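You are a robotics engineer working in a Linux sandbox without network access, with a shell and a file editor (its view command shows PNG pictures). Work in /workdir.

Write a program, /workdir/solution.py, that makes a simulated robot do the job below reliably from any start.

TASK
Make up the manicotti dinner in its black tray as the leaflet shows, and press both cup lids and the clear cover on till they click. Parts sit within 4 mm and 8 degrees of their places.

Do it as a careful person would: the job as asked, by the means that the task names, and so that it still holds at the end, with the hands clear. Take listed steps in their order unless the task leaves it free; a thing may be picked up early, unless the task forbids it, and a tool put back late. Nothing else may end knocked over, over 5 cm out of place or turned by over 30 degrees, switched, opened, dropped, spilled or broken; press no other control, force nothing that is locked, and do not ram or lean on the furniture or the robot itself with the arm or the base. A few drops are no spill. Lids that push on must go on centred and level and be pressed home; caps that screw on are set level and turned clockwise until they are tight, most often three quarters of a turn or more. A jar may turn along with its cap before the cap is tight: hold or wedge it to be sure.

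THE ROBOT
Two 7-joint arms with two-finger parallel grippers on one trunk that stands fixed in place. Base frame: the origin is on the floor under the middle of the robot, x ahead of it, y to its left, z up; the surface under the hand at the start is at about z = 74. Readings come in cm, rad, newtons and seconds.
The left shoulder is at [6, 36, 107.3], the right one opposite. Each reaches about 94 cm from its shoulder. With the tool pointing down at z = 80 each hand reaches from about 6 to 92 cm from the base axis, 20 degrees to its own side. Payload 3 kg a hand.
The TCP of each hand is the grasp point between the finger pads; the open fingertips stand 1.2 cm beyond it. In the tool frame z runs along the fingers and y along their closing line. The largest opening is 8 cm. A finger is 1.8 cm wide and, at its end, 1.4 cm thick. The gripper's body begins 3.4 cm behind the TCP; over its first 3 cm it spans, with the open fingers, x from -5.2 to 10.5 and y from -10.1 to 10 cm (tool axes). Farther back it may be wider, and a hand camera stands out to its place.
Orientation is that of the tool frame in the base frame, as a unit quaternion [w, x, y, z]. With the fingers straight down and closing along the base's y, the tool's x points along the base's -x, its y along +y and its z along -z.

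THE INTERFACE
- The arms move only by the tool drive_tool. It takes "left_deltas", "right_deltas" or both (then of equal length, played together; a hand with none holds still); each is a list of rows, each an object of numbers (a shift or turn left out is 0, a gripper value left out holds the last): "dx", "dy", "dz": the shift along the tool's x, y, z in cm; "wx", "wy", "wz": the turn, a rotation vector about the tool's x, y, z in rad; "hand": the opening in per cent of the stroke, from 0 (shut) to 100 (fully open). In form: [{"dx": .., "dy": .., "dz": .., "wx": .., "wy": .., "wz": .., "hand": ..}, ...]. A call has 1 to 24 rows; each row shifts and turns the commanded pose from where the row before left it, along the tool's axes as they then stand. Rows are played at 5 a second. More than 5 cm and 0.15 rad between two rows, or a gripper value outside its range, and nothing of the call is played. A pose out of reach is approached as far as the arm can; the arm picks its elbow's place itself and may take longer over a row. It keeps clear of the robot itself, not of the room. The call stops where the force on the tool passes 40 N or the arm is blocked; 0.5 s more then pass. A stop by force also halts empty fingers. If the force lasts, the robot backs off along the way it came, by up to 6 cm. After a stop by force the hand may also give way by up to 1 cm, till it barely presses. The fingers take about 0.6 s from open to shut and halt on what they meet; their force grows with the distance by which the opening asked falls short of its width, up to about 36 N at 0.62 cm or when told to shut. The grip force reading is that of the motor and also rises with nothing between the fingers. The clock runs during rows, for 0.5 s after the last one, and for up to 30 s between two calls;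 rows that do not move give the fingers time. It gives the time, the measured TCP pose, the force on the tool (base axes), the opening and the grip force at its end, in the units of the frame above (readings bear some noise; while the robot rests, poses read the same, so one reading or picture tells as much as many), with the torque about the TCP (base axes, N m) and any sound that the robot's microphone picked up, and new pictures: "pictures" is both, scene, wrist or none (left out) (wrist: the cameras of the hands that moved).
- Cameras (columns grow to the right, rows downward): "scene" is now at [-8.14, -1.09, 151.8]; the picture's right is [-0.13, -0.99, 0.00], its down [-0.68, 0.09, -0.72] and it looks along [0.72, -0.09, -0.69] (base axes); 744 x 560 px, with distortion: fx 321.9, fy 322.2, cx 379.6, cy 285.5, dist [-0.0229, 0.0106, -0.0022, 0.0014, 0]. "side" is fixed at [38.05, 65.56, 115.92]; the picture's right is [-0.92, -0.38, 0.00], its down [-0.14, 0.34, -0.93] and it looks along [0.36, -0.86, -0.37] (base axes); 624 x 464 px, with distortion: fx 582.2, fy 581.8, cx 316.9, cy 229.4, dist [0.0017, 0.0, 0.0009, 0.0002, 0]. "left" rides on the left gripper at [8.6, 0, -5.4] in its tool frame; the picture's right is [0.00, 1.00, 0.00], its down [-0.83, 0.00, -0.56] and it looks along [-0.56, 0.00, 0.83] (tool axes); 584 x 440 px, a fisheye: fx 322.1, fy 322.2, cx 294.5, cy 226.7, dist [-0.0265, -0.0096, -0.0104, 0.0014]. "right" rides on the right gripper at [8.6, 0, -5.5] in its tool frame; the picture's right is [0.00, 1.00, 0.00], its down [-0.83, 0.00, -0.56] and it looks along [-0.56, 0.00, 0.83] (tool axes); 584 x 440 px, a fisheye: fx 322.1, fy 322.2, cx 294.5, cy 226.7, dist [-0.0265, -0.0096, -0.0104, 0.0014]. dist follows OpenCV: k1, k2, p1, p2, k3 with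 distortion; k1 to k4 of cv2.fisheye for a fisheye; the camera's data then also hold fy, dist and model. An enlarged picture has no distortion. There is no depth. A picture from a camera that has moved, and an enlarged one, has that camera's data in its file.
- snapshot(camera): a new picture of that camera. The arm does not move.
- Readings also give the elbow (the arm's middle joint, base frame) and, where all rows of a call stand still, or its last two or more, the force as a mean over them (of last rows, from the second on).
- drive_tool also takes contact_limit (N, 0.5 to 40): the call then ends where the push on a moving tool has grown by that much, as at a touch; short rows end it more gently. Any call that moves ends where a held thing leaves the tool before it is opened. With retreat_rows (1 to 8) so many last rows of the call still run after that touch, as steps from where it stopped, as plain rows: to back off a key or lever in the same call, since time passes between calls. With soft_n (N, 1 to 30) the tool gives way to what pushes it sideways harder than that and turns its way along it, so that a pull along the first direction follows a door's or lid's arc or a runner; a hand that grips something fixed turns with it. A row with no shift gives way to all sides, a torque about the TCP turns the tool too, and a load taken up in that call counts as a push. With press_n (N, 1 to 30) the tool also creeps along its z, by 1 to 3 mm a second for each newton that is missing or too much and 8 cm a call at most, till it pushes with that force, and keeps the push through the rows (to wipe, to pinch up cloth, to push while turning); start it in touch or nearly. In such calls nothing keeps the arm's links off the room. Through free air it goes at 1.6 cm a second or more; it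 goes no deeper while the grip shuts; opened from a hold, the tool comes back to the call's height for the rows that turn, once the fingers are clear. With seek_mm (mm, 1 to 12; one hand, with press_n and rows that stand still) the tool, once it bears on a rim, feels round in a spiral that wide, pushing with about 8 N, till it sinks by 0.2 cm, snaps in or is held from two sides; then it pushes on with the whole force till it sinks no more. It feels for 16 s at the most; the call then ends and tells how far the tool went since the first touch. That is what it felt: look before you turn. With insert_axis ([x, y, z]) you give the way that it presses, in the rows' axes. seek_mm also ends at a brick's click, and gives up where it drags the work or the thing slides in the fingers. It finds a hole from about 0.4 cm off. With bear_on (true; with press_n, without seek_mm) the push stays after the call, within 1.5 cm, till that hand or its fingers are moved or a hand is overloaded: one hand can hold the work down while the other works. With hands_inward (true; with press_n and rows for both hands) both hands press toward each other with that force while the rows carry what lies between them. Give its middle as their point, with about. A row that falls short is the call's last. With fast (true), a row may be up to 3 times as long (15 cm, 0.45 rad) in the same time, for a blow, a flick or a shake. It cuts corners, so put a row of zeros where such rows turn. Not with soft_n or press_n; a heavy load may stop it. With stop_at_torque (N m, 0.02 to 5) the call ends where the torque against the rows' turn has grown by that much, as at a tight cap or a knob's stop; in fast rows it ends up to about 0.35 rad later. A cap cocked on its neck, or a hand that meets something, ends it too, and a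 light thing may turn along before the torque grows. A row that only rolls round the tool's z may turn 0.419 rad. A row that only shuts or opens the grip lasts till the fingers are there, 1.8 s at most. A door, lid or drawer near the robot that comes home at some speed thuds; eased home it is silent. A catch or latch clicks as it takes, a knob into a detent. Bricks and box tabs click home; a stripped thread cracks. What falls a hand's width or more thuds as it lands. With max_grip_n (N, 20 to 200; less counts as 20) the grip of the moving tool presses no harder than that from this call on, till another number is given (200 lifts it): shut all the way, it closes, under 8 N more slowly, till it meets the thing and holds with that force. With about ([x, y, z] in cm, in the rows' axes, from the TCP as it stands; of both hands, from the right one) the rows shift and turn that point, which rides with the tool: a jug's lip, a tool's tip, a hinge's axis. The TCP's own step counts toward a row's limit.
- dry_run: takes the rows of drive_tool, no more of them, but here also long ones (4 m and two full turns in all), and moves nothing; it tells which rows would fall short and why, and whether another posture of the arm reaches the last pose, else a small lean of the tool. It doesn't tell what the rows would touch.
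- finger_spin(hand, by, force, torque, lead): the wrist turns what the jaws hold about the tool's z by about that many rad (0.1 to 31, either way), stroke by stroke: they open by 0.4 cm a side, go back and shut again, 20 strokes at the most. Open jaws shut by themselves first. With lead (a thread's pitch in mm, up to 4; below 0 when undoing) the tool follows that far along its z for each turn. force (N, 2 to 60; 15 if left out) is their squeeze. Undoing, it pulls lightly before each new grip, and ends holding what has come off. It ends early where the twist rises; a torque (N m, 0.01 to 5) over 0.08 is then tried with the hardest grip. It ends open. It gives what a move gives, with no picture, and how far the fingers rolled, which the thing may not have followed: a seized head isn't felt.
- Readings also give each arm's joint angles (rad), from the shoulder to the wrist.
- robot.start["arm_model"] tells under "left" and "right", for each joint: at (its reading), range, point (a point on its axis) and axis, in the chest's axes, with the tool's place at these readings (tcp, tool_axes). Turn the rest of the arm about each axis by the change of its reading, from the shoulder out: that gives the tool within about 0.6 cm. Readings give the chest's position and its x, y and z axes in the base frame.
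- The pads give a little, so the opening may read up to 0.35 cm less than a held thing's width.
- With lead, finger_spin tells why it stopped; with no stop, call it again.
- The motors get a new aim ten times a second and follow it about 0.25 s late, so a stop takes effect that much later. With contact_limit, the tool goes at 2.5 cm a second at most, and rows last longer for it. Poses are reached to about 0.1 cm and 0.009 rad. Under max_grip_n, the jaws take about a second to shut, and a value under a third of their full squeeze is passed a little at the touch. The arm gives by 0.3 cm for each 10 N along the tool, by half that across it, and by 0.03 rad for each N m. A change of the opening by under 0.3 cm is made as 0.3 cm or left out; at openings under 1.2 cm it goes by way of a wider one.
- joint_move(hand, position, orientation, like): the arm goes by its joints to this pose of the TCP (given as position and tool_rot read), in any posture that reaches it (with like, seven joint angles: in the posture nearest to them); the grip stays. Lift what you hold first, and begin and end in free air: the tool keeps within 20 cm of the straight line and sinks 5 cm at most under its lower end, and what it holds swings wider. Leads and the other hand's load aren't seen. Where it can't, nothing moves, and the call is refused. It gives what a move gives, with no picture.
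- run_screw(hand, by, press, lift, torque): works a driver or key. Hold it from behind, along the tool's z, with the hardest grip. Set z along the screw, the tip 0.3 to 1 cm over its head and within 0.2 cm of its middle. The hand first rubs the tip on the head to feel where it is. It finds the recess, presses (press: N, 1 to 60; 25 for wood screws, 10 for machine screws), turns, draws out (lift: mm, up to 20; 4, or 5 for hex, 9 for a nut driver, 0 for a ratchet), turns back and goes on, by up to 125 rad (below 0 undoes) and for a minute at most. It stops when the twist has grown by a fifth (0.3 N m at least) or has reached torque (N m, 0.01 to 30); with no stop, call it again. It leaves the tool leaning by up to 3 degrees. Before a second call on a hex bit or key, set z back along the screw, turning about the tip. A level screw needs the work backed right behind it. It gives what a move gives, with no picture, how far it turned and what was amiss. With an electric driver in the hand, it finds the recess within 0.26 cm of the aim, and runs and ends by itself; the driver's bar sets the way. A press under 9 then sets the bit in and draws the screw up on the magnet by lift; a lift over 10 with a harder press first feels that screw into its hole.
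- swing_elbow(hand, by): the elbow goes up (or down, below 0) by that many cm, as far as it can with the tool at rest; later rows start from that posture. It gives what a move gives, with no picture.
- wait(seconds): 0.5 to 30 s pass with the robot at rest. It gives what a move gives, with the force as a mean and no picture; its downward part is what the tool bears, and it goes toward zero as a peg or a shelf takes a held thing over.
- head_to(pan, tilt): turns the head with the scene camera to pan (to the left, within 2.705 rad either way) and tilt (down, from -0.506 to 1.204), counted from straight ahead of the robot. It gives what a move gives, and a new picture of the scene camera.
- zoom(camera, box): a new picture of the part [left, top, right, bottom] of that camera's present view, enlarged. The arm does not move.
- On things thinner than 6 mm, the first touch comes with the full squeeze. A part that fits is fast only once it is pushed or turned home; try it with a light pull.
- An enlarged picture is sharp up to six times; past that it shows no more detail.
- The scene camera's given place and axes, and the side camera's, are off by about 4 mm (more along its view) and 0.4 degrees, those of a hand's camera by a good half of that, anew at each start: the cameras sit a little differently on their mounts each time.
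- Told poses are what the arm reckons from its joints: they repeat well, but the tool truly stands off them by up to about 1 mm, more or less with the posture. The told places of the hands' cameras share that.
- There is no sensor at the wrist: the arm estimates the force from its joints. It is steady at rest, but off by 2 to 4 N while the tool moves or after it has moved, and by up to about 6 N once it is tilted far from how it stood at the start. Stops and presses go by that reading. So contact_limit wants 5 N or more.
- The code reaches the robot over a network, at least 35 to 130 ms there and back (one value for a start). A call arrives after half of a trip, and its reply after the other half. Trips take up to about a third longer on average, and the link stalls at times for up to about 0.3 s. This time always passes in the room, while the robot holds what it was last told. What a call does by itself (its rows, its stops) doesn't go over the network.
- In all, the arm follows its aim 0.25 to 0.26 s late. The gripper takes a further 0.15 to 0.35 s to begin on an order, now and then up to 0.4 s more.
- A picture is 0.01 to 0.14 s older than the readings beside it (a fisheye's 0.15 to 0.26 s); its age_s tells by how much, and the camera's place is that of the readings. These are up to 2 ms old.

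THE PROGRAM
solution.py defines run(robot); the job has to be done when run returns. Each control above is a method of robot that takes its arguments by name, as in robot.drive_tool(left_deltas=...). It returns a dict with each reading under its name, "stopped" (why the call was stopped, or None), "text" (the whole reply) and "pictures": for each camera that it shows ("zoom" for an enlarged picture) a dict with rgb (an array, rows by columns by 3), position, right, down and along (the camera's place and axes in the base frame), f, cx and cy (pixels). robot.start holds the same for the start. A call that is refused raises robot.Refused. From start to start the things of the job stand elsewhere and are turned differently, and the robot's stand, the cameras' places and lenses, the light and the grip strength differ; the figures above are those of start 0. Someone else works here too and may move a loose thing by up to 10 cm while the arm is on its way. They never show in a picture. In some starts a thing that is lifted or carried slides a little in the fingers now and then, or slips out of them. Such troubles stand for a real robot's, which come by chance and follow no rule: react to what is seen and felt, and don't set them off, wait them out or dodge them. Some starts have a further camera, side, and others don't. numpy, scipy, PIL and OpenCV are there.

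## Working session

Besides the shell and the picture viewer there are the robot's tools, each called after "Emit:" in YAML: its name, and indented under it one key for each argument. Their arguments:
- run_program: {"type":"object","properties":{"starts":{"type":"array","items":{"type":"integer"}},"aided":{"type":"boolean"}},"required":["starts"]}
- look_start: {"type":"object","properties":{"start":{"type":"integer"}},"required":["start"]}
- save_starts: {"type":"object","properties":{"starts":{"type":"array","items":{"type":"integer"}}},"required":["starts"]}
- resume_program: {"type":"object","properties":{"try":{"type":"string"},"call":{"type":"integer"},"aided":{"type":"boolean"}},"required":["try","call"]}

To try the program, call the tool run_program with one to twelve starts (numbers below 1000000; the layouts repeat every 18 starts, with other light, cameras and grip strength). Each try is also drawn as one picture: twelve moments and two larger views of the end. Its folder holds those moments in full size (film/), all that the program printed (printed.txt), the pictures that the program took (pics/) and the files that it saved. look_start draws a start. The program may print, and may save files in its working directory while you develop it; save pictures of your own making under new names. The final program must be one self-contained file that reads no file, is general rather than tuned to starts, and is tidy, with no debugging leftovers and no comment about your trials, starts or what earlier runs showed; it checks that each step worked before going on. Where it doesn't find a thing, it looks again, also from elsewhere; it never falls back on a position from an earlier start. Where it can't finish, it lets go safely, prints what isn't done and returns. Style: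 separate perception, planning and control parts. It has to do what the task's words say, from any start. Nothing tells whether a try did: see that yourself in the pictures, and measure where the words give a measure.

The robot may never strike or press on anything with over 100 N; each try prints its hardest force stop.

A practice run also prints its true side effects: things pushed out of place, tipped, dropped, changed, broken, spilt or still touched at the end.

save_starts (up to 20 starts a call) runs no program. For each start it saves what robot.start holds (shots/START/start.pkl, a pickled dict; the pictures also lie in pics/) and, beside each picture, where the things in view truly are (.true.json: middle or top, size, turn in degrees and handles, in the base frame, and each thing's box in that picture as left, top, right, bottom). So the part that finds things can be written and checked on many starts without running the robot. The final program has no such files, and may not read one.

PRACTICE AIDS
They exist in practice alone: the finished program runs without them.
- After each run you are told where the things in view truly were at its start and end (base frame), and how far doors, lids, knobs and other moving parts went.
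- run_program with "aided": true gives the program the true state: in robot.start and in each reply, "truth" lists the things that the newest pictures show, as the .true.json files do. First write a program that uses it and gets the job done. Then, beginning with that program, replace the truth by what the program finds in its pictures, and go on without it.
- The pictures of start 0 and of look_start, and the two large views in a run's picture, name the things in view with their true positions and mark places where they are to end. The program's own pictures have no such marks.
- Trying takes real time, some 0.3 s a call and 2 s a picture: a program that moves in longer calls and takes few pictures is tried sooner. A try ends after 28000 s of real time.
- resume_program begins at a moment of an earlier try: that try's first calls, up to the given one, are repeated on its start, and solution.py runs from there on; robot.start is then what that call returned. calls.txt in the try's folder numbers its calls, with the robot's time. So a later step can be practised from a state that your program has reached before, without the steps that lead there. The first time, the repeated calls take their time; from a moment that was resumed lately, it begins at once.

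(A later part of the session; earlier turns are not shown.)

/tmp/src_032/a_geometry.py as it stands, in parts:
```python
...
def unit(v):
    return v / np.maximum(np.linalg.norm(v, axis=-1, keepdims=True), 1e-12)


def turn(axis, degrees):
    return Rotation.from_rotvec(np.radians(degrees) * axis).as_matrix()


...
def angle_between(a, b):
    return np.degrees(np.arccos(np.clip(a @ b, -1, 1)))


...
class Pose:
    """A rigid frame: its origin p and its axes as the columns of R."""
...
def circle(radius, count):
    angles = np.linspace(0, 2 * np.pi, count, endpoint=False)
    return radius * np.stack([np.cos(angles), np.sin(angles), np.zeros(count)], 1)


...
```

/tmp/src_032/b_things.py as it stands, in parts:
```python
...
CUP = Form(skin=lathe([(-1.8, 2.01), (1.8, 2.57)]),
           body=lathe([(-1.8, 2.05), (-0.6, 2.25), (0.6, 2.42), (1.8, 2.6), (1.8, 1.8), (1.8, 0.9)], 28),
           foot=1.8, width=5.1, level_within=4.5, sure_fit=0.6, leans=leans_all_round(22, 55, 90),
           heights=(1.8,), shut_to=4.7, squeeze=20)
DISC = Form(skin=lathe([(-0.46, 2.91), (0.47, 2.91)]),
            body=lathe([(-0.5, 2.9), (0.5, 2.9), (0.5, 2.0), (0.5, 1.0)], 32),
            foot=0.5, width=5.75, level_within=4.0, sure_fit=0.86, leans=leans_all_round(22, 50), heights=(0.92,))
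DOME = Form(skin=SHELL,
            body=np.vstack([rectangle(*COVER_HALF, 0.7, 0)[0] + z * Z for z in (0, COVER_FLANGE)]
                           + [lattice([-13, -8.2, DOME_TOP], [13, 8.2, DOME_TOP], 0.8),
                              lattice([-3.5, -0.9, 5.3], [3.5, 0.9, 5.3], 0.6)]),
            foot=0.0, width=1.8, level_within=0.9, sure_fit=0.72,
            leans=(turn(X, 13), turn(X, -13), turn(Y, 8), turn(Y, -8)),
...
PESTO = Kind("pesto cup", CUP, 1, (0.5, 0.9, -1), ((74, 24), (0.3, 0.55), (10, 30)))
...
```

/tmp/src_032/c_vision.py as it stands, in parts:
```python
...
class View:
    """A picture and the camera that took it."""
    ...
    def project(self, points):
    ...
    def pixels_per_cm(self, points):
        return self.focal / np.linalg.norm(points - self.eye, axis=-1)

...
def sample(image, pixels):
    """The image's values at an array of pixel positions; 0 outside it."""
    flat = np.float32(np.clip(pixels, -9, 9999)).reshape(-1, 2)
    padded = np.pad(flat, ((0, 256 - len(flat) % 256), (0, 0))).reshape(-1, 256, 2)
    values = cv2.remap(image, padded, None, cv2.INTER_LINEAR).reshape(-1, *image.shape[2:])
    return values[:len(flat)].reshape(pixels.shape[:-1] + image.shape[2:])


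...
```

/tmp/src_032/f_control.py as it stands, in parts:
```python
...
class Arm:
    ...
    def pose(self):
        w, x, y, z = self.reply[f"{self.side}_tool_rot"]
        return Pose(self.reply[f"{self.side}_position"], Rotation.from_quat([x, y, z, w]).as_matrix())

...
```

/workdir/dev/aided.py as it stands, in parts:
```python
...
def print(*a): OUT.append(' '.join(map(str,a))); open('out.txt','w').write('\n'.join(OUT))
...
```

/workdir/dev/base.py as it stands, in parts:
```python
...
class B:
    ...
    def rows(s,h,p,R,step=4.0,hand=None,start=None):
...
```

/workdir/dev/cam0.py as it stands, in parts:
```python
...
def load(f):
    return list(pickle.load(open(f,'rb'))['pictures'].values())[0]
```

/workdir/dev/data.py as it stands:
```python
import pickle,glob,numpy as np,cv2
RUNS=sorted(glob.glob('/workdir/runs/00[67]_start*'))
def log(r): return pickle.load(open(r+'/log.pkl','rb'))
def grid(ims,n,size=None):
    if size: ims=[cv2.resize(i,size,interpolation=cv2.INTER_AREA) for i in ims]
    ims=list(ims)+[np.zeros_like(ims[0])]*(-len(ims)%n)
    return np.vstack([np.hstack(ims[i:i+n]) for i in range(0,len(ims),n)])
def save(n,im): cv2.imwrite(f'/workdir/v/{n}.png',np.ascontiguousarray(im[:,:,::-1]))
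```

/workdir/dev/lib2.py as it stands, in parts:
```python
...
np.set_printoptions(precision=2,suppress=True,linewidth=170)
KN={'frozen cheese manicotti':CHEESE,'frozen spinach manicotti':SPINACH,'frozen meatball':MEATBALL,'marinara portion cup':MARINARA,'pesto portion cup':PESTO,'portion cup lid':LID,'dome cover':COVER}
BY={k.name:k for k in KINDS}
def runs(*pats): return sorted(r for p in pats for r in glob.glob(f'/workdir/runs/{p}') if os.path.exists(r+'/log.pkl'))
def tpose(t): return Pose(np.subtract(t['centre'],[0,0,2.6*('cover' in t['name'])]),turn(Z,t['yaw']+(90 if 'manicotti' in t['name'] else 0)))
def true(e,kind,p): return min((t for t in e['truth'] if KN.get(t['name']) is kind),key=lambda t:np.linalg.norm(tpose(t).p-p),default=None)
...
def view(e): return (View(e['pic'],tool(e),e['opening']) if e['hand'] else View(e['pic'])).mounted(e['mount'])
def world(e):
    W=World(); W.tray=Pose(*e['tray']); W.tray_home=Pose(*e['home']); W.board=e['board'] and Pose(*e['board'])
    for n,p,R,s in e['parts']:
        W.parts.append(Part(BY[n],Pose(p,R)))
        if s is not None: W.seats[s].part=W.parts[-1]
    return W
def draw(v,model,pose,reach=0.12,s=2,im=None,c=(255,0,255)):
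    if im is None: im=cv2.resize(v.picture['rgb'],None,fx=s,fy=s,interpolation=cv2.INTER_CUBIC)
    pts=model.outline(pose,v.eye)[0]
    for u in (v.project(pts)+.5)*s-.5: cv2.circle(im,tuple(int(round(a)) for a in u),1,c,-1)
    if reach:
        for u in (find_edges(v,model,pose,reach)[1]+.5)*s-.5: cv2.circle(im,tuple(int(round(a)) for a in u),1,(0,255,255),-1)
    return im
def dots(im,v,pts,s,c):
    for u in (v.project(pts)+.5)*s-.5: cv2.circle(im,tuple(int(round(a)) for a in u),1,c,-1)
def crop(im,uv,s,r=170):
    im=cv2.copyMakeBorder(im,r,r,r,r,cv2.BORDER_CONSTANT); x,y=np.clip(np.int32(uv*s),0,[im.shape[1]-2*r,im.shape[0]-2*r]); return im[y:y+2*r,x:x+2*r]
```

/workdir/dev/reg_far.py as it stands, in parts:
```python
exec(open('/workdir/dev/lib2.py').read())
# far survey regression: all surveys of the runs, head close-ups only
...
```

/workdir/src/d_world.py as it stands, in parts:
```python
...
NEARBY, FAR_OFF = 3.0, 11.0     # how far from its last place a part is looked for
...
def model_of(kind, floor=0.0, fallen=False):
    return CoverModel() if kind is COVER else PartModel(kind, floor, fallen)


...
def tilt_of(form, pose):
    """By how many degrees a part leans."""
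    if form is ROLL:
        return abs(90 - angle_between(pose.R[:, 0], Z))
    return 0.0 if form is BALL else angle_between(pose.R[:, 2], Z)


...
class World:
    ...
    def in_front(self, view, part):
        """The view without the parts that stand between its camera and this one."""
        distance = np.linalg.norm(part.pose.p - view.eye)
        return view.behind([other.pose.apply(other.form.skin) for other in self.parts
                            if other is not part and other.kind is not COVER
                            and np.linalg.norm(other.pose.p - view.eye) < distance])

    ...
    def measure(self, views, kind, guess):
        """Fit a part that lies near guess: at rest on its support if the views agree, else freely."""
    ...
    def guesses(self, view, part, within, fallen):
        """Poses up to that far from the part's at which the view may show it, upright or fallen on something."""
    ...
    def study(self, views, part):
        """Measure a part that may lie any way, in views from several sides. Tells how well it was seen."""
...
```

```bash
cd /workdir && for s in 28 39 43; do echo == $s; sed -n '/MOVE pesto/,$p' runs/034_start$s/out.txt | grep -v "loose \(clear\|marinara\|cup lid.*tilt 0.0/0 $\)" | cut -c1-190 | head -16; done; echo == 36;  sed -n '/MOVE pesto/,$p' runs/034_start36/out.txt | grep -v "loose \(clear\|marinara\|cup lid\)" | cut -c1-250 | tail -22
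```

```text
== 28
[259 402s] MOVE pesto cup right -> front cup pocket cost 0.1 | [63.51  9.35 78.78] yaw -0 pitch -0 room 2.00 reach 7.0 | [ 73.52 -23.41  77.99] yaw 15 pitch 0 room 1.33 reach 11.4
[262 408s]   felt [-0.    0.09  0.05] 0.47 [0.0, 2.0, -0.2]
[263 410s]   gripped 4.89 18.2 [-0.01  0.1   0.06]
[263 410s] DROP at row 9
[264 413s] PRINT pesto cup for the front cup pocket: the part slipped out of the fingers
[271 421s]   loose pesto cup [ 76.99 -17.95  78.72] ERR [ 18.69 -18.75   2.42] yaw 0.0 tilt 88.0/81 BIG
[280 439s]   STUDY 62 pesto cup q0.00 [ 76.99 -17.95  78.72] axis [-0.08  1.    0.03] moved [0. 0. 0.] ERR [ 18.69 -18.75   2.42] yaw 0.0 tilt 88.0/81 BIG
[280 439s] PRINT pesto cup for the front cup pocket: it isn't where it was
[285 445s]   loose pesto cup [ 80.12 -16.4   77.94] ERR [ 21.82 -17.2    1.64] yaw 0.0 tilt 80.0/81 BIG
[294 463s]   STUDY 69 pesto cup q0.00 [ 80.12 -16.4   77.94] axis [ 0.08 -0.98  0.17] moved [0. 0. 0.] ERR [ 21.82 -17.2    1.64] yaw 0.0 tilt 80.0/81 BIG
[294 463s] PRINT pesto cup for the front cup pocket: it isn't where it was
[299 470s]   loose pesto cup [ 80.12 -16.4   77.93] ERR [ 21.82 -17.2    1.63] yaw 0.0 tilt 80.0/81 BIG
[312 491s]   loose pesto cup [ 77.28 -17.28  78.19] ERR [ 18.98 -18.08   1.89] yaw 0.0 tilt 92.5/81 BIG
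[321 509s]   STUDY 80 pesto cup q0.00 [ 77.28 -17.28  78.19] axis [ 0.01 -1.   -0.04] moved [0. 0. 0.] ERR [ 18.98 -18.08   1.89] yaw 0.0 tilt 92.5/81 BIG
[321 509s] PRINT pesto cup for the front cup pocket: it isn't where it was
[339 537s]   loose pesto cup [81.52 -8.41 78.41] ERR [23.22 -9.21  2.11] yaw 0.0 tilt 82.8/81 BIG
== 39
[262 416s] MOVE pesto cup right -> front cup pocket cost 0.1 | [61.64 13.76 78.78] yaw -0 pitch -0 room 2.00 reach 5.6 | [ 73.4  -23.46  78.01] yaw 15 pitch -0 room 1.39 reach 11.6
[265 421s]   felt [ 0.02 -0.02 -0.05] 0.25 [-0.5, -0.8, 1.8]
[266 424s]   gripped 4.89 16.5 [-0.1   0.1  -0.05]
[266 424s] DROP at row 19
[267 429s] PRINT pesto cup for the front cup pocket: the part slipped out of the fingers
[274 436s]   loose pesto cup [62.17 -9.66 78.26] ERR [-2.43  0.14  1.96] yaw 0.0 tilt 66.9/80 BIG
[283 455s]   STUDY 63 pesto cup q0.00 [62.17 -9.66 78.26] axis [ 0.9  -0.17  0.39] moved [0. 0. 0.] ERR [-2.43  0.14  1.96] yaw 0.0 tilt 66.9/80 BIG
[283 455s] PRINT pesto cup for the front cup pocket: it isn't where it was
[288 462s]   loose pesto cup [62.17 -9.66 78.26] ERR [-2.43  0.14  1.96] yaw 0.0 tilt 66.9/80 BIG
[297 481s]   STUDY 70 pesto cup q0.00 [62.17 -9.66 78.26] axis [ 0.9  -0.17  0.39] moved [0. 0. 0.] ERR [-2.43  0.14  1.96] yaw 0.0 tilt 66.9/80 BIG
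[297 481s] PRINT pesto cup for the front cup pocket: it isn't where it was
[302 489s]   loose pesto cup [62.18 -9.66 78.26] ERR [-2.42  0.14  1.96] yaw 0.0 tilt 66.6/80 BIG
[315 511s]   loose pesto cup [64.77 -9.04 77.99] ERR [0.17 0.76 1.69] yaw 0.0 tilt 88.5/80 BIG
[324 530s]   STUDY 81 pesto cup q0.00 [64.77 -9.04 77.99] axis [-0.98 -0.21  0.03] moved [0. 0. 0.] ERR [0.17 0.76 1.69] yaw 0.0 tilt 88.5/80 BIG
[324 530s] PRINT pesto cup for the front cup pocket: it isn't where it was
[329 536s]   loose pesto cup [62.17 -9.66 78.26] ERR [-2.43  0.14  1.96] yaw 0.0 tilt 66.5/80 BIG
== 43
[262 409s] MOVE pesto cup right -> front cup pocket cost 0.1 | [60.91 14.76 78.78] yaw -0 pitch -0 room 2.00 reach 5.5 | [ 73.49 -23.46  78.  ] yaw 15 pitch -0 room 1.40 reach 11.5
[265 414s]   felt [ 0.1  -0.02  0.06] 0.34 [0.2, 0.5, 0.5]
[266 417s]   gripped 4.91 10.7 [ 0.11 -0.01  0.12]
[266 417s] DROP at row 21
[267 422s] PRINT pesto cup for the front cup pocket: the part slipped out of the fingers
[268 423s]    drive_tool {} [70.45, -13.91, 84.07] [0.5, 0.6, -0.3]  ['heard: thud, thud']
[274 429s]   loose pesto cup [ 58.38 -11.88  75.8 ] ERR [-2.32  0.22 -0.5 ] yaw 0.0 tilt 0.0/81 BIG
[287 450s]   loose pesto cup [ 58.38 -11.88  75.8 ] ERR [-2.32  0.22 -0.5 ] yaw 0.0 tilt 0.0/81 BIG
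[290 458s]   see close_in 64 pesto cup 11.0 0.53 [ 59.23 -11.84  75.01] 1 moved [ 0.85  0.03 -0.79] ERR [-1.47  0.26 -1.29] yaw 0.0 tilt 14.5/81 BIG
[299 472s]   STUDY 67 pesto cup q0.00 [ 59.23 -11.84  75.01] axis [ 0.22 -0.11  0.97] moved [0. 0. 0.] ERR [-1.47  0.26 -1.29] yaw 0.0 tilt 14.5/81 BIG
[299 472s] PRINT pesto cup for the front cup pocket: it isn't where it was
[305 479s]   loose pesto cup [ 58.38 -11.88  75.8 ] ERR [-2.32  0.22 -0.5 ] yaw 0.0 tilt 0.0/81 BIG
[318 501s]   loose pesto cup [ 58.38 -11.88  75.8 ] ERR [-2.32  0.22 -0.5 ] yaw 0.0 tilt 0.0/81 BIG
[321 510s]   see close_in 76 pesto cup 11.0 0.52 [ 59.28 -11.84  75.01] 1 moved [ 0.9   0.03 -0.79] ERR [-1.42  0.26 -1.29] yaw 0.0 tilt 14.0/81 BIG
[330 524s]   STUDY 79 pesto cup q0.00 [ 59.28 -11.84  75.01] axis [ 0.21 -0.11  0.97] moved [0. 0. 0.] ERR [-1.42  0.26 -1.29] yaw 0.0 tilt 14.0/81 BIG
[330 524s] PRINT pesto cup for the front cup pocket: it isn't where it was
== 36
[444 722s]   felt [ 0.    0.05 -0.07] 0.47 [0.4, 0.3, 0.2]
[445 724s]   gripped 4.97 10.8 [ 0.01  0.05 -0.07]
[445 724s] DROP at row 11
[446 728s] PRINT pesto cup for the front cup pocket: the part slipped out of the fingers
[453 736s]   loose pesto cup [58.5  -1.89 78.12] ERR [-2.9   0.21  1.82] yaw 0.0 tilt 50.8/82 BIG
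[462 754s]   STUDY 125 pesto cup q0.00 [58.5  -1.89 78.12] axis [ 0.6  -0.5   0.63] moved [0. 0. 0.] ERR [-2.9   0.21  1.82] yaw 0.0 tilt 50.8/82 BIG
[462 754s] PRINT pesto cup for the front cup pocket: it isn't where it was
[467 760s]   loose pesto cup [58.5  -1.89 78.12] ERR [-2.9   0.21  1.82] yaw 0.0 tilt 50.8/82 BIG
[476 778s]   STUDY 132 pesto cup q0.00 [58.5  -1.89 78.12] axis [ 0.6  -0.49  0.63] moved [0. 0. 0.] ERR [-2.9   0.21  1.82] yaw 0.0 tilt 50.8/82 BIG
[476 778s] PRINT pesto cup for the front cup pocket: it isn't where it was
[477 784s]    drive_tool {} [59.92, -57.63, 98.63] [-0.5, 0.4, -0.3] stopped in row 16 (right hand): the arm was blocked (forearm on something outside); the co ['the right forearm leant on something, up to 36 N']
[477 784s] PRINT pesto cup for the front cup pocket: the right arm was stopped on its way
[478 786s]    drive_tool {} [60.0, -61.46, 99.53] [-0.4, 0.5, 0.5] stopped in row 2 (right hand): the arm was blocked (forearm on something outside); the com ['the right forearm leant on something, up to 17 N']
[478 786s] PRINT pesto cup for the front cup pocket: the right arm was stopped on its way
[483 788s]   loose pesto cup [58.5  -1.89 78.12] ERR [-2.9   0.21  1.82] yaw 0.0 tilt 50.8/82 BIG
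[492 806s]   STUDY 139 pesto cup q0.00 [58.5  -1.89 78.12] axis [ 0.6  -0.5   0.63] moved [0. 0. 0.] ERR [-2.9   0.21  1.82] yaw 0.0 tilt 50.8/82 BIG
[492 806s] PRINT pesto cup for the front cup pocket: it isn't where it was
[492 806s] PRINT Giving up: no pesto cup could be set in the front cup pocket.
[493 812s]    drive_tool {} [60.04, -58.12, 98.58] [0.9, 1.5, -1.7] stopped in row 16 (right hand): the arm was blocked (forearm on something outside); the co ['the right forearm leant on something, up to 33 N', 'hardest press of base, trunk or arm s
[493 812s] PRINT The hands couldn't be parked: the right arm was stopped on its way.
[493 812s] PRINT Not done: pesto cup (front cup pocket), marinara cup (back cup pocket), cup lid (top of the marinara cup), cup lid (top of the pesto cup), clear cover (tray's rim)
[493 812s] cpu 78
```

```bash
cd /workdir && cat > /tmp/c2.py <<'E'
exec(open('/workdir/dev/lib2.py').read())
ims=[]
for r in runs('034*'):
    L=log(r); seen=[]; cnt={}
    for i,e in enumerate(L):
        for t in e['truth']:
            if 'portion cup' in t['name'] and 'lid' not in t['name'] and t['tilt']>30:
                v=view(e); p=np.array(t['centre']); u=v.project(p)
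                if sample(v.clear,u[None])[0]<0.9 or (e['hand'] is None and e.get('region') is None) or v.pixels_per_cm(p)<7 or (unit(p-v.eye)@v.axes[2])<0.5: continue
                k=(tuple(np.round(p)),e['hand'] is None)
                cnt[k]=cnt.get(k,0)+1
                if cnt[k]>(1 if k[1] else 4): continue
                sc=16/v.pixels_per_cm(p)
                im=crop(cv2.resize(v.picture['rgb'],None,fx=sc,fy=sc,interpolation=cv2.INTER_CUBIC),u,sc,80).copy()
                cv2.putText(im,'%s %d t%d'%(r[-2:],i,t['tilt']),(2,12),0,0.45,(255,255,0)); ims.append(im)
print(len(ims)); cv2.imwrite('/tmp/c1.png',grid(ims,10)[...,::-1])
E
OPENBLAS_NUM_THREADS=1 timeout 500 python /tmp/c2.py
```

```text
43
```

View /tmp/c1.png

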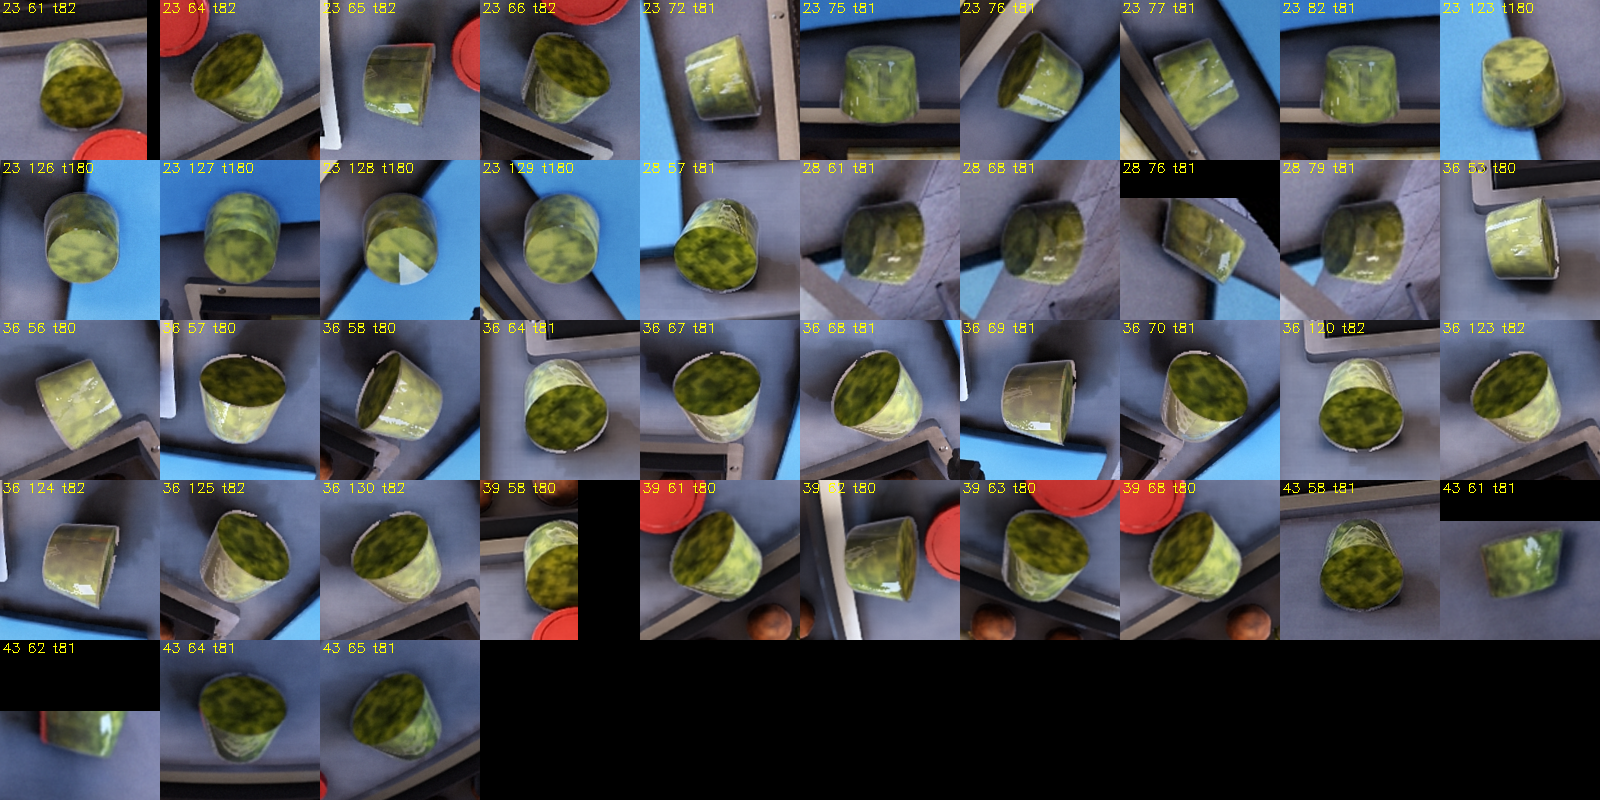

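View /workdir/runs/034_start36/film.png

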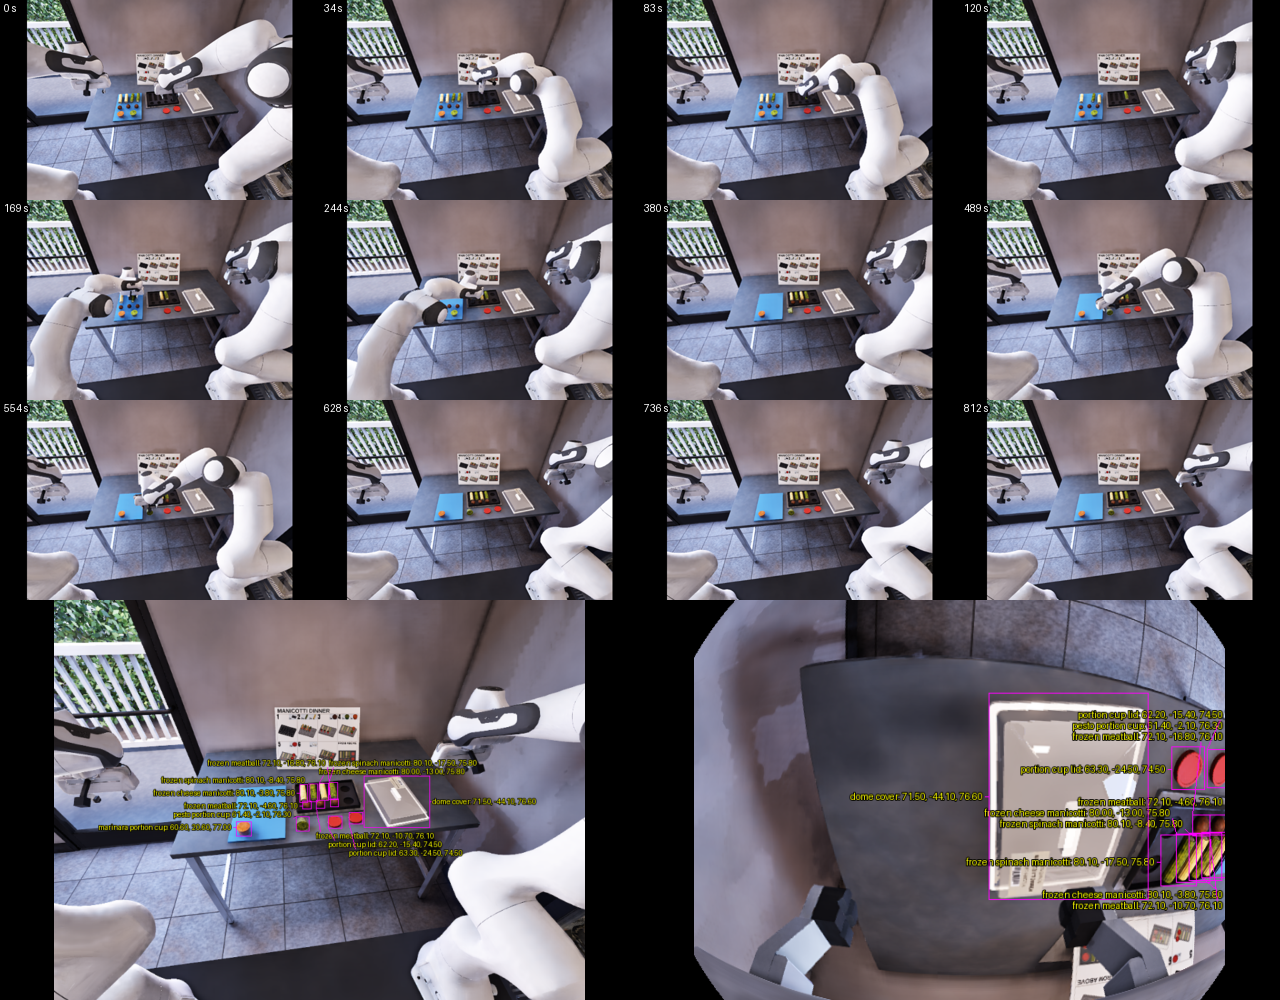

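```bash
cd /workdir && grep -l "leant\|blocked" runs/*/out.txt; grep -h "leant\|blocked" runs/034_start36/out.txt | cut -c1-400; sed -n 440,480p runs/034_start36/calls.txt | tr '\n' ';'
```

```text
runs/034_start36/out.txt
[477 784s]    drive_tool {} [59.92, -57.63, 98.63] [-0.5, 0.4, -0.3] stopped in row 16 (right hand): the arm was blocked (forearm on something outside); the co ['the right forearm leant on something, up to 36 N']
[478 786s]    drive_tool {} [60.0, -61.46, 99.53] [-0.4, 0.5, 0.5] stopped in row 2 (right hand): the arm was blocked (forearm on something outside); the com ['the right forearm leant on something, up to 17 N']
[493 812s]    drive_tool {} [60.04, -58.12, 98.58] [0.9, 1.5, -1.7] stopped in row 16 (right hand): the arm was blocked (forearm on something outside); the co ['the right forearm leant on something, up to 33 N', 'hardest press of base, trunk or arm so far: 31 N']
440 717.3 s wait;441 717.3 s snapshot;442 718.2 s drive_tool;443 719.6 s drive_tool;444 722.5 s drive_tool;445 724.5 s drive_tool;446 728.1 s drive_tool;447 728.9 s drive_tool;448 732.8 s drive_tool;449 734.4 s drive_tool;450 735.5 s head_to;451 735.6 s zoom;452 735.7 s zoom;453 735.7 s zoom;454 743.1 s drive_tool;455 744.1 s wait;456 744.2 s snapshot;457 748.8 s drive_tool;458 749.9 s wait;459 750.0 s snapshot;460 752.5 s drive_tool;461 753.6 s wait;462 753.7 s snapshot;463 758.8 s drive_tool;464 759.9 s head_to;465 760.0 s zoom;466 760.1 s zoom;467 760.2 s zoom;468 767.5 s drive_tool;469 768.6 s wait;470 768.7 s snapshot;471 773.3 s drive_tool;472 774.3 s wait;473 774.4 s snapshot;474 777.0 s drive_tool;475 778.1 s wait;476 778.1 s snapshot;477 784.0 s drive_tool;478 785.9 s drive_tool;479 787.0 s drive_tool;480 788.0 s head_to;
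```

```bash
cd /workdir && cat > /tmp/c3.py <<'E'
exec(open('/workdir/dev/lib2.py').read())
ims=[]
for s in (0,5,11,14):
    st=pickle.load(open(f'/workdir/shots/{s}/start.pkl','rb')); v=View(st['pictures']['scene']); im=st['pictures']['scene']['rgb'].copy()
    print(s,st['right_elbow'],st['left_elbow'],v.eye)
L=log('/workdir/runs/034_start36')
e=[e for e in L if e['hand'] is None and e.get('region') is None][-1]; v=view(e); im=cv2.resize(e['pic']['rgb'],None,fx=2,fy=2)
for y,c in ((-70,(255,0,0)),(-80,(0,255,0)),(-90,(0,255,255)),(-100,(255,0,255))):
    dots(im,v,np.linspace([0,y,0],[140,y,0],80),2,c)
cv2.imwrite('/tmp/c1.png',im[300:1120,700:,::-1])
E
OPENBLAS_NUM_THREADS=1 timeout 500 python /tmp/c3.py
```

```text
0 [10.1, -34.48, 139.69] [8.6, 34.2, 139.81] [ -8.14  -1.09 151.8 ]
5 [17.89, -33.79, 137.61] [17.29, 34.6, 137.9] [ -8.16  -0.77 151.7 ]
11 [18.02, -34.39, 137.6] [13.99, 33.89, 138.9] [ -8.09  -0.58 151.8 ]
14 [8.89, -34.9, 139.8] [10.39, 34.09, 139.63] [ -8.49  -1.93 151.45]
```

View /tmp/c1.png

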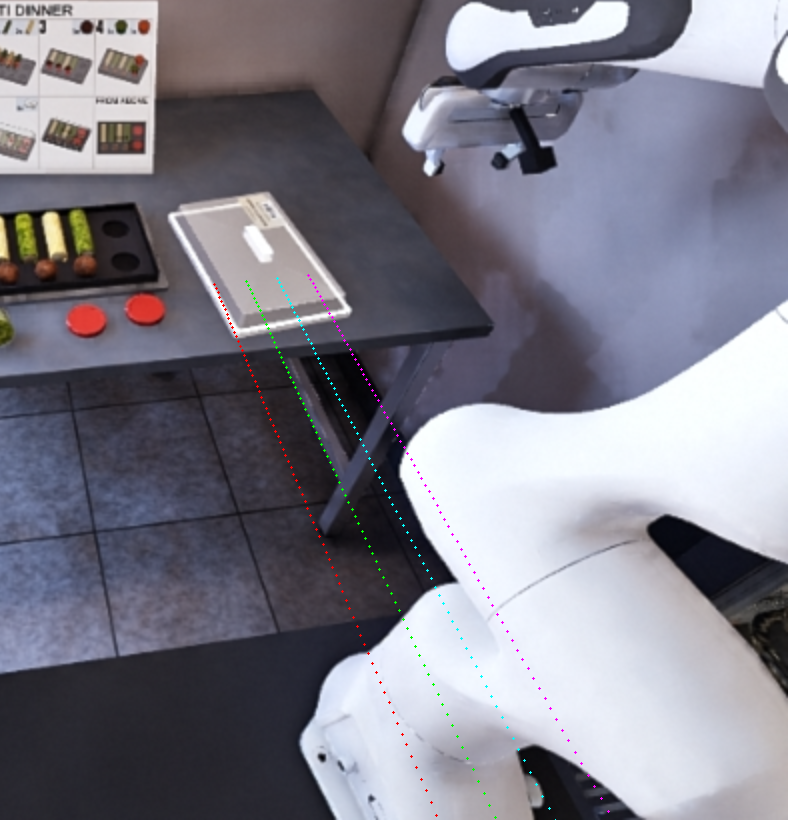

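```bash
cd /workdir && cat > dev/mkcases.py <<'E'
"""collect study calls and far surveys with a fallen part into a small pickle"""
exec(open('/workdir/dev/lib2.py').read())
path='/workdir/dev/cases.pkl'
C=pickle.load(open(path,'rb')) if os.path.exists(path) else dict(study={},far={})
for r in runs(*sys.argv[1:]):
    L=log(r); seen={}
    for i,e in enumerate(L):
        for c in e['calls']:
            if c[0]=='study':
                kind=BY[e['parts'][c[1]][0]]; t=true(e,kind,c[3][0])
                if t is None: continue
                k=('s',kind.name,tuple(np.round(t['centre'])),tuple(np.round(c[3][0]/1.5)))
                if k in seen: continue
                seen[k]=1; C['study'][r[-11:],i]=dict(es=L[i-c[2]+1:i+1],part=c[1],before=c[3],t=t,q=c[4])
        if e.get('region') is not None and e['region'][0][1]<-30 and e['tag']=='survey' and i>20:
            truth={(t['name'],tuple(t['centre'])):t for x in L[i-3:i+1] for t in x['truth']}
            k=tuple(sorted((n,tuple(np.round(p))) for n,p in truth if n in KN))
            if k in seen: continue
            seen[k]=1; C['far'][r[-11:],i]=dict(es=L[i-2:i+1],truth=list(truth.values()),overview=L[i-3])
pickle.dump(C,open(path,'wb')); print({k:len(v) for k,v in C.items()})
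E
cat > dev/reg_study.py <<'E'
exec(open('/workdir/dev/lib2.py').read())
C=pickle.load(open('/workdir/dev/cases.pkl','rb'))['study']
for k,c in C.items():
    if sys.argv[1:] and not any(a in '%s:%d'%k for a in sys.argv[1:]): continue
    e=c['es'][-1]; W=world(e); part=W.parts[c['part']]; part.pose=Pose(*c['before']); t=c['t']; P=tpose(t); d0=np.linalg.norm((P.p-part.pose.p)[:2])
    t0=time.time(); q=W.study([view(x) for x in c['es']],part); d=np.linalg.norm(part.pose.p-P.p)
    dt=abs(tilt_of(part.form,part.pose)-t['tilt']) if part.form in(CUP,DISC,DOME) else 0
    ok=(q and d<0.35 and dt<6) or (not q and d0>8)
    print('ok ' if ok else 'BAD','%s:%d'%k,part.kind.name,'off %.1f'%d0,'q %.2f'%q,'err %.2f'%d,'tilt %.0f/%d'%(tilt_of(part.form,part.pose),t['tilt']),'%.1fs'%(time.time()-t0),flush=True)
E
export OPENBLAS_NUM_THREADS=1; timeout 250 python dev/mkcases.py '02*' '03[234]*'; ls -la dev/cases.pkl; timeout 300 python dev/reg_study.py
```

```text
{'study': 32, 'far': 35}
-rw-r--r-- 1 agent agent 250590507 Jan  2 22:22 dev/cases.pkl
ok  025_start36:6 pesto cup off 2.1 q 0.62 err 0.29 tilt 78/81 1.5s
ok  026_start28:6 pesto cup off 1.1 q 0.68 err 0.07 tilt 101/101 1.8s
ok  026_start28:11 pesto cup off 0.0 q 0.64 err 0.22 tilt 80/81 1.5s
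ok  027_start35:6 cup lid off 1.8 q 0.80 err 0.06 tilt 51/51 1.2s
BAD 028_start35:6 clear cover off 0.7 q 0.79 err 0.70 tilt 14/14 11.9s
BAD 029_start36:6 clear cover off 0.7 q 0.85 err 0.59 tilt 14/14 11.9s
ok  032_start41:136 clear cover off 0.3 q 0.81 err 0.24 tilt 8/8 11.9s
ok  032_start44:58 spinach manicotti off 0.2 q 0.72 err 0.09 tilt 0/0 2.0s
ok  032_start44:105 pesto cup off 5.4 q 0.82 err 0.09 tilt 0/0 1.7s
ok  033_start39:53 cheese manicotti off 16.2 q 0.00 err 16.24 tilt 0/0 2.1s
ok  033_start39:71 cheese manicotti off 0.4 q 0.90 err 0.07 tilt 5/33 2.5s
ok  033_start39:74 cheese manicotti off 1.5 q 0.94 err 0.06 tilt 0/26 2.3s
BAD 033_start39:116 clear cover off 0.5 q 0.77 err 0.48 tilt 14/14 11.6s
ok  034_start23:66 pesto cup off 2.1 q 0.67 err 0.25 tilt 81/82 1.4s
BAD 034_start23:77 pesto cup off 2.1 q 0.00 err 2.80 tilt 84/81 1.6s
ok  034_start23:117 pesto cup off 0.5 q 0.62 err 0.19 tilt 78/81 1.9s
BAD 034_start23:129 pesto cup off 1.0 q 0.00 err 1.53 tilt 0/180 1.7s
BAD 034_start23:137 pesto cup off 0.4 q 0.00 err 0.36 tilt 0/180 1.6s
ok  034_start28:62 pesto cup off 26.5 q 0.00 err 26.58 tilt 88/81 1.8s
ok  034_start28:69 pesto cup off 27.8 q 0.00 err 27.83 tilt 80/81 1.8s
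ok  034_start28:80 pesto cup off 26.2 q 0.00 err 26.28 tilt 93/81 1.7s
ok  034_start28:91 pesto cup off 25.0 q 0.00 err 25.07 tilt 83/81 1.7s
BAD 034_start28:102 pesto cup off 2.6 q 0.00 err 3.32 tilt 47/81 1.4s
ok  034_start36:58 pesto cup off 1.9 q 0.83 err 0.07 tilt 80/80 1.5s
BAD 034_start36:70 pesto cup off 1.7 q 0.00 err 2.00 tilt 10/81 1.5s
ok  034_start36:114 pesto cup off 0.7 q 0.72 err 0.05 tilt 81/81 1.6s
BAD 034_start36:125 pesto cup off 2.9 q 0.00 err 3.43 tilt 51/82 1.4s
BAD 034_start39:63 pesto cup off 2.4 q 0.00 err 3.12 tilt 67/80 1.6s
BAD 034_start39:81 pesto cup off 0.8 q 0.00 err 1.86 tilt 88/80 1.7s
ok  034_start41:67 pesto cup off 1.9 q 0.80 err 0.16 tilt 25/24 1.9s
BAD 034_start43:67 pesto cup off 1.5 q 0.00 err 1.97 tilt 15/81 1.5s
BAD 034_start43:79 pesto cup off 1.4 q 0.00 err 1.93 tilt 14/81 1.6s
```

```bash
cd /workdir && cat > /tmp/c4.py <<'E'
exec(open('/workdir/dev/lib2.py').read())
C=pickle.load(open('/workdir/dev/cases.pkl','rb'))['study']; rows=[]
for k in [('034_start23',77),('034_start28',102),('034_start36',70),('034_start39',63),('034_start43',67),('034_start23',129)]:
    c=C[k]; e=c['es'][-1]; W=world(e); part=W.parts[c['part']]; part.pose=Pose(*c['before']); t=c['t']; P=tpose(t)
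    V=[W.in_front(view(x),part) for x in c['es']]
    R=[W.measure(V,PESTO,Pose(P.p,turn(a,t['tilt']))) for a in circle(1,16)]; p,q=max(R,key=lambda r:r[1])
    print(k,t if not rows else '','best q %.2f'%q,p.p-P.p,p.R[:,2],'qs',np.array([r[1] for r in R]))
    for f in (False,True):
        for g in W.guesses(V[-1],part,FAR_OFF,f):
            if np.linalg.norm(g.p-P.p)<5: r=W.measure(V,PESTO,g); print('    ',f,g.p-P.p,'%.0f'%angle_between(g.R[:,2],p.R[:,2]),'->',r[0].p-P.p,'%.0f'%angle_between(r[0].R[:,2],p.R[:,2]),'%.2f'%r[1])
    ims=[]
    for v in V:
        s=2; ims.append(crop(draw(v,model_of(PESTO),p,0.13,s),v.project(P.p),s,130))
    rows.append(np.hstack(ims))
cv2.imwrite('/tmp/c1.png',np.vstack([np.hstack(rows[i:i+2]) for i in range(0,6,2)])[...,::-1])
E
OPENBLAS_NUM_THREADS=1 timeout 500 python /tmp/c4.py
```

```text
('034_start23', 77) {'name': 'pesto portion cup', 'centre': [77.2, 4.3, 76.3], 'size': [5.2, 5.2, 3.6], 'yaw': 175.0, 'tilt': 81, 'foot_top_z': [72.4, 80.1]} best q 0.59 [ 0.01 -0.01 -0.2 ] [ 0.05 -0.98  0.21] qs [0.59 0.58 0.18 0.34 0.32 0.43 0.21 0.3  0.36 0.34 0.27 0.23 0.28 0.28 0.18 0.57]
     False [-1.54  0.81  1.8 ] 78 -> [-1.37  1.34  1.34] 70 0.18
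     True [ 0.26 -0.39  0.1 ] 168 -> [ 0.12 -0.19 -0.18] 173 0.35
     True [-0.64 -0.09  1.3 ] 168 -> [-0.24 -0.34  0.27] 164 0.26
     True [-0.94  0.21  2.5 ] 95 -> [-0.5  -0.1   1.18] 97 0.31
     True [-1.54  0.51  3.7 ] 95 -> [-1.16  0.23  3.08] 109 0.20
('034_start28', 102)  best q 0.63 [ 0.11  0.09 -0.13] [-0.97  0.19  0.13] qs [0.29 0.26 0.31 0.3  0.4  0.23 0.31 0.21 0.28 0.23 0.6  0.63 0.62 0.39 0.28 0.25]
     False [-2.89  1.16  2.07] 83 -> [-2.68  1.09  0.91] 100 0.17
     True [-0.49 -0.04  0.1 ] 115 -> [-0.18 -0.02 -0.83] 117 0.33
     True [-1.09  0.26  1.3 ] 115 -> [-0.34 -0.04 -0.21] 115 0.23
     True [-1.99  0.86  2.5 ] 65 -> [-1.54  0.84  2.3 ] 76 0.20
     True [-2.29  1.16  3.7 ] 95 -> [-1.76  0.46  2.99] 84 0.16
('034_start36', 70)  best q 0.73 [-0.   -0.01  0.06] [-0.98 -0.13  0.16] qs [0.26 0.34 0.35 0.29 0.31 0.33 0.3  0.27 0.26 0.32 0.27 0.67 0.73 0.73 0.36 0.31]
     False [-1.33 -0.13 -1.07] 81 -> [-1.15  0.43 -1.71] 94 0.21
     True [-1.03  0.17  0.1 ] 118 -> [-0.45  0.16 -0.09] 109 0.35
     True [-1.63 -0.13  1.3 ] 118 -> [-0.67 -0.19  0.42] 115 0.28
     True [-2.53 -1.03  2.5 ] 91 -> [-1.38 -0.71  1.75] 83 0.22
     True [-2.23 -1.33  3.7 ] 91 -> [-2.18 -1.45  3.54] 99 0.16
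('034_start39', 63)  best q 0.67 [ 0.01 -0.1  -0.21] [-0.99 -0.05  0.15] qs [0.34 0.25 0.23 0.36 0.4  0.32 0.26 0.28 0.26 0.32 0.27 0.57 0.67 0.67 0.28 0.2 ]
     False [-3.63 -1.36  1.96] 82 -> [-3.57 -1.57  1.49] 68 0.12
     False [-2.43 -1.36  1.96] 82 -> [-2.32 -1.24  1.63] 84 0.18
     True [-0.03 -0.16  0.1 ] 30 -> [ 0.07 -0.22  0.13] 24 0.35
     True [-1.53  0.14  1.3 ] 123 -> [-1.11  0.24  0.85] 124 0.19
     True [-2.13 -0.76  2.5 ] 115 -> [-1.12 -0.36  0.92] 99 0.19
     True [-2.43 -1.06  3.7 ] 132 -> [-2.39 -1.21  2.94] 138 0.14
('034_start43', 67)  best q 0.56 [ 0.08 -0.04 -0.04] [-0.98  0.12  0.13] qs [0.18 0.25 0.23 0.26 0.31 0.29 0.3  0.27 0.3  0.29 0.28 0.55 0.56 0.54 0.17 0.3 ]
     False [-0.87  0.26 -1.29] 82 -> [ 0.19  0.33 -1.38] 70 0.27
     True [-0.87  0.56  0.1 ] 132 -> [-0.45  0.35 -0.19] 124 0.25
     True [-1.47  0.26  1.3 ] 132 -> [-0.57  0.22  0.04] 125 0.23
     True [-1.47 -0.64  2.5 ] 80 -> [-1.51 -0.44  2.22] 79 0.17
     True [-2.07 -0.64  3.7 ] 80 -> [-1.57 -0.5   2.63] 79 0.15
('034_start23', 129)  best q 0.69 [ 0.03 -0.02 -0.09] [ 0.02 -0.06 -1.  ] qs [0.69 0.69 0.69 0.69 0.69 0.69 0.69 0.68 0.69 0.69 0.69 0.69 0.69 0.69 0.69 0.68]
     False [ 0.35 -0.62 -1.2 ] 176 -> [ 0.04  0.08 -0.8 ] 165 0.30
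     True [ 0.65 -0.62 -0.6 ] 88 -> [ 0.37  0.3  -0.22] 75 0.34
     True [-0.55 -0.02  0.6 ] 88 -> [ 0.01 -0.19  0.28] 90 0.25
     True [-0.25 -0.02  1.8 ] 88 -> [-0.16 -0.17  0.35] 100 0.33
     True [-1.15  0.58  3.  ] 88 -> [-0.99  0.54  2.34] 99 0.14
```

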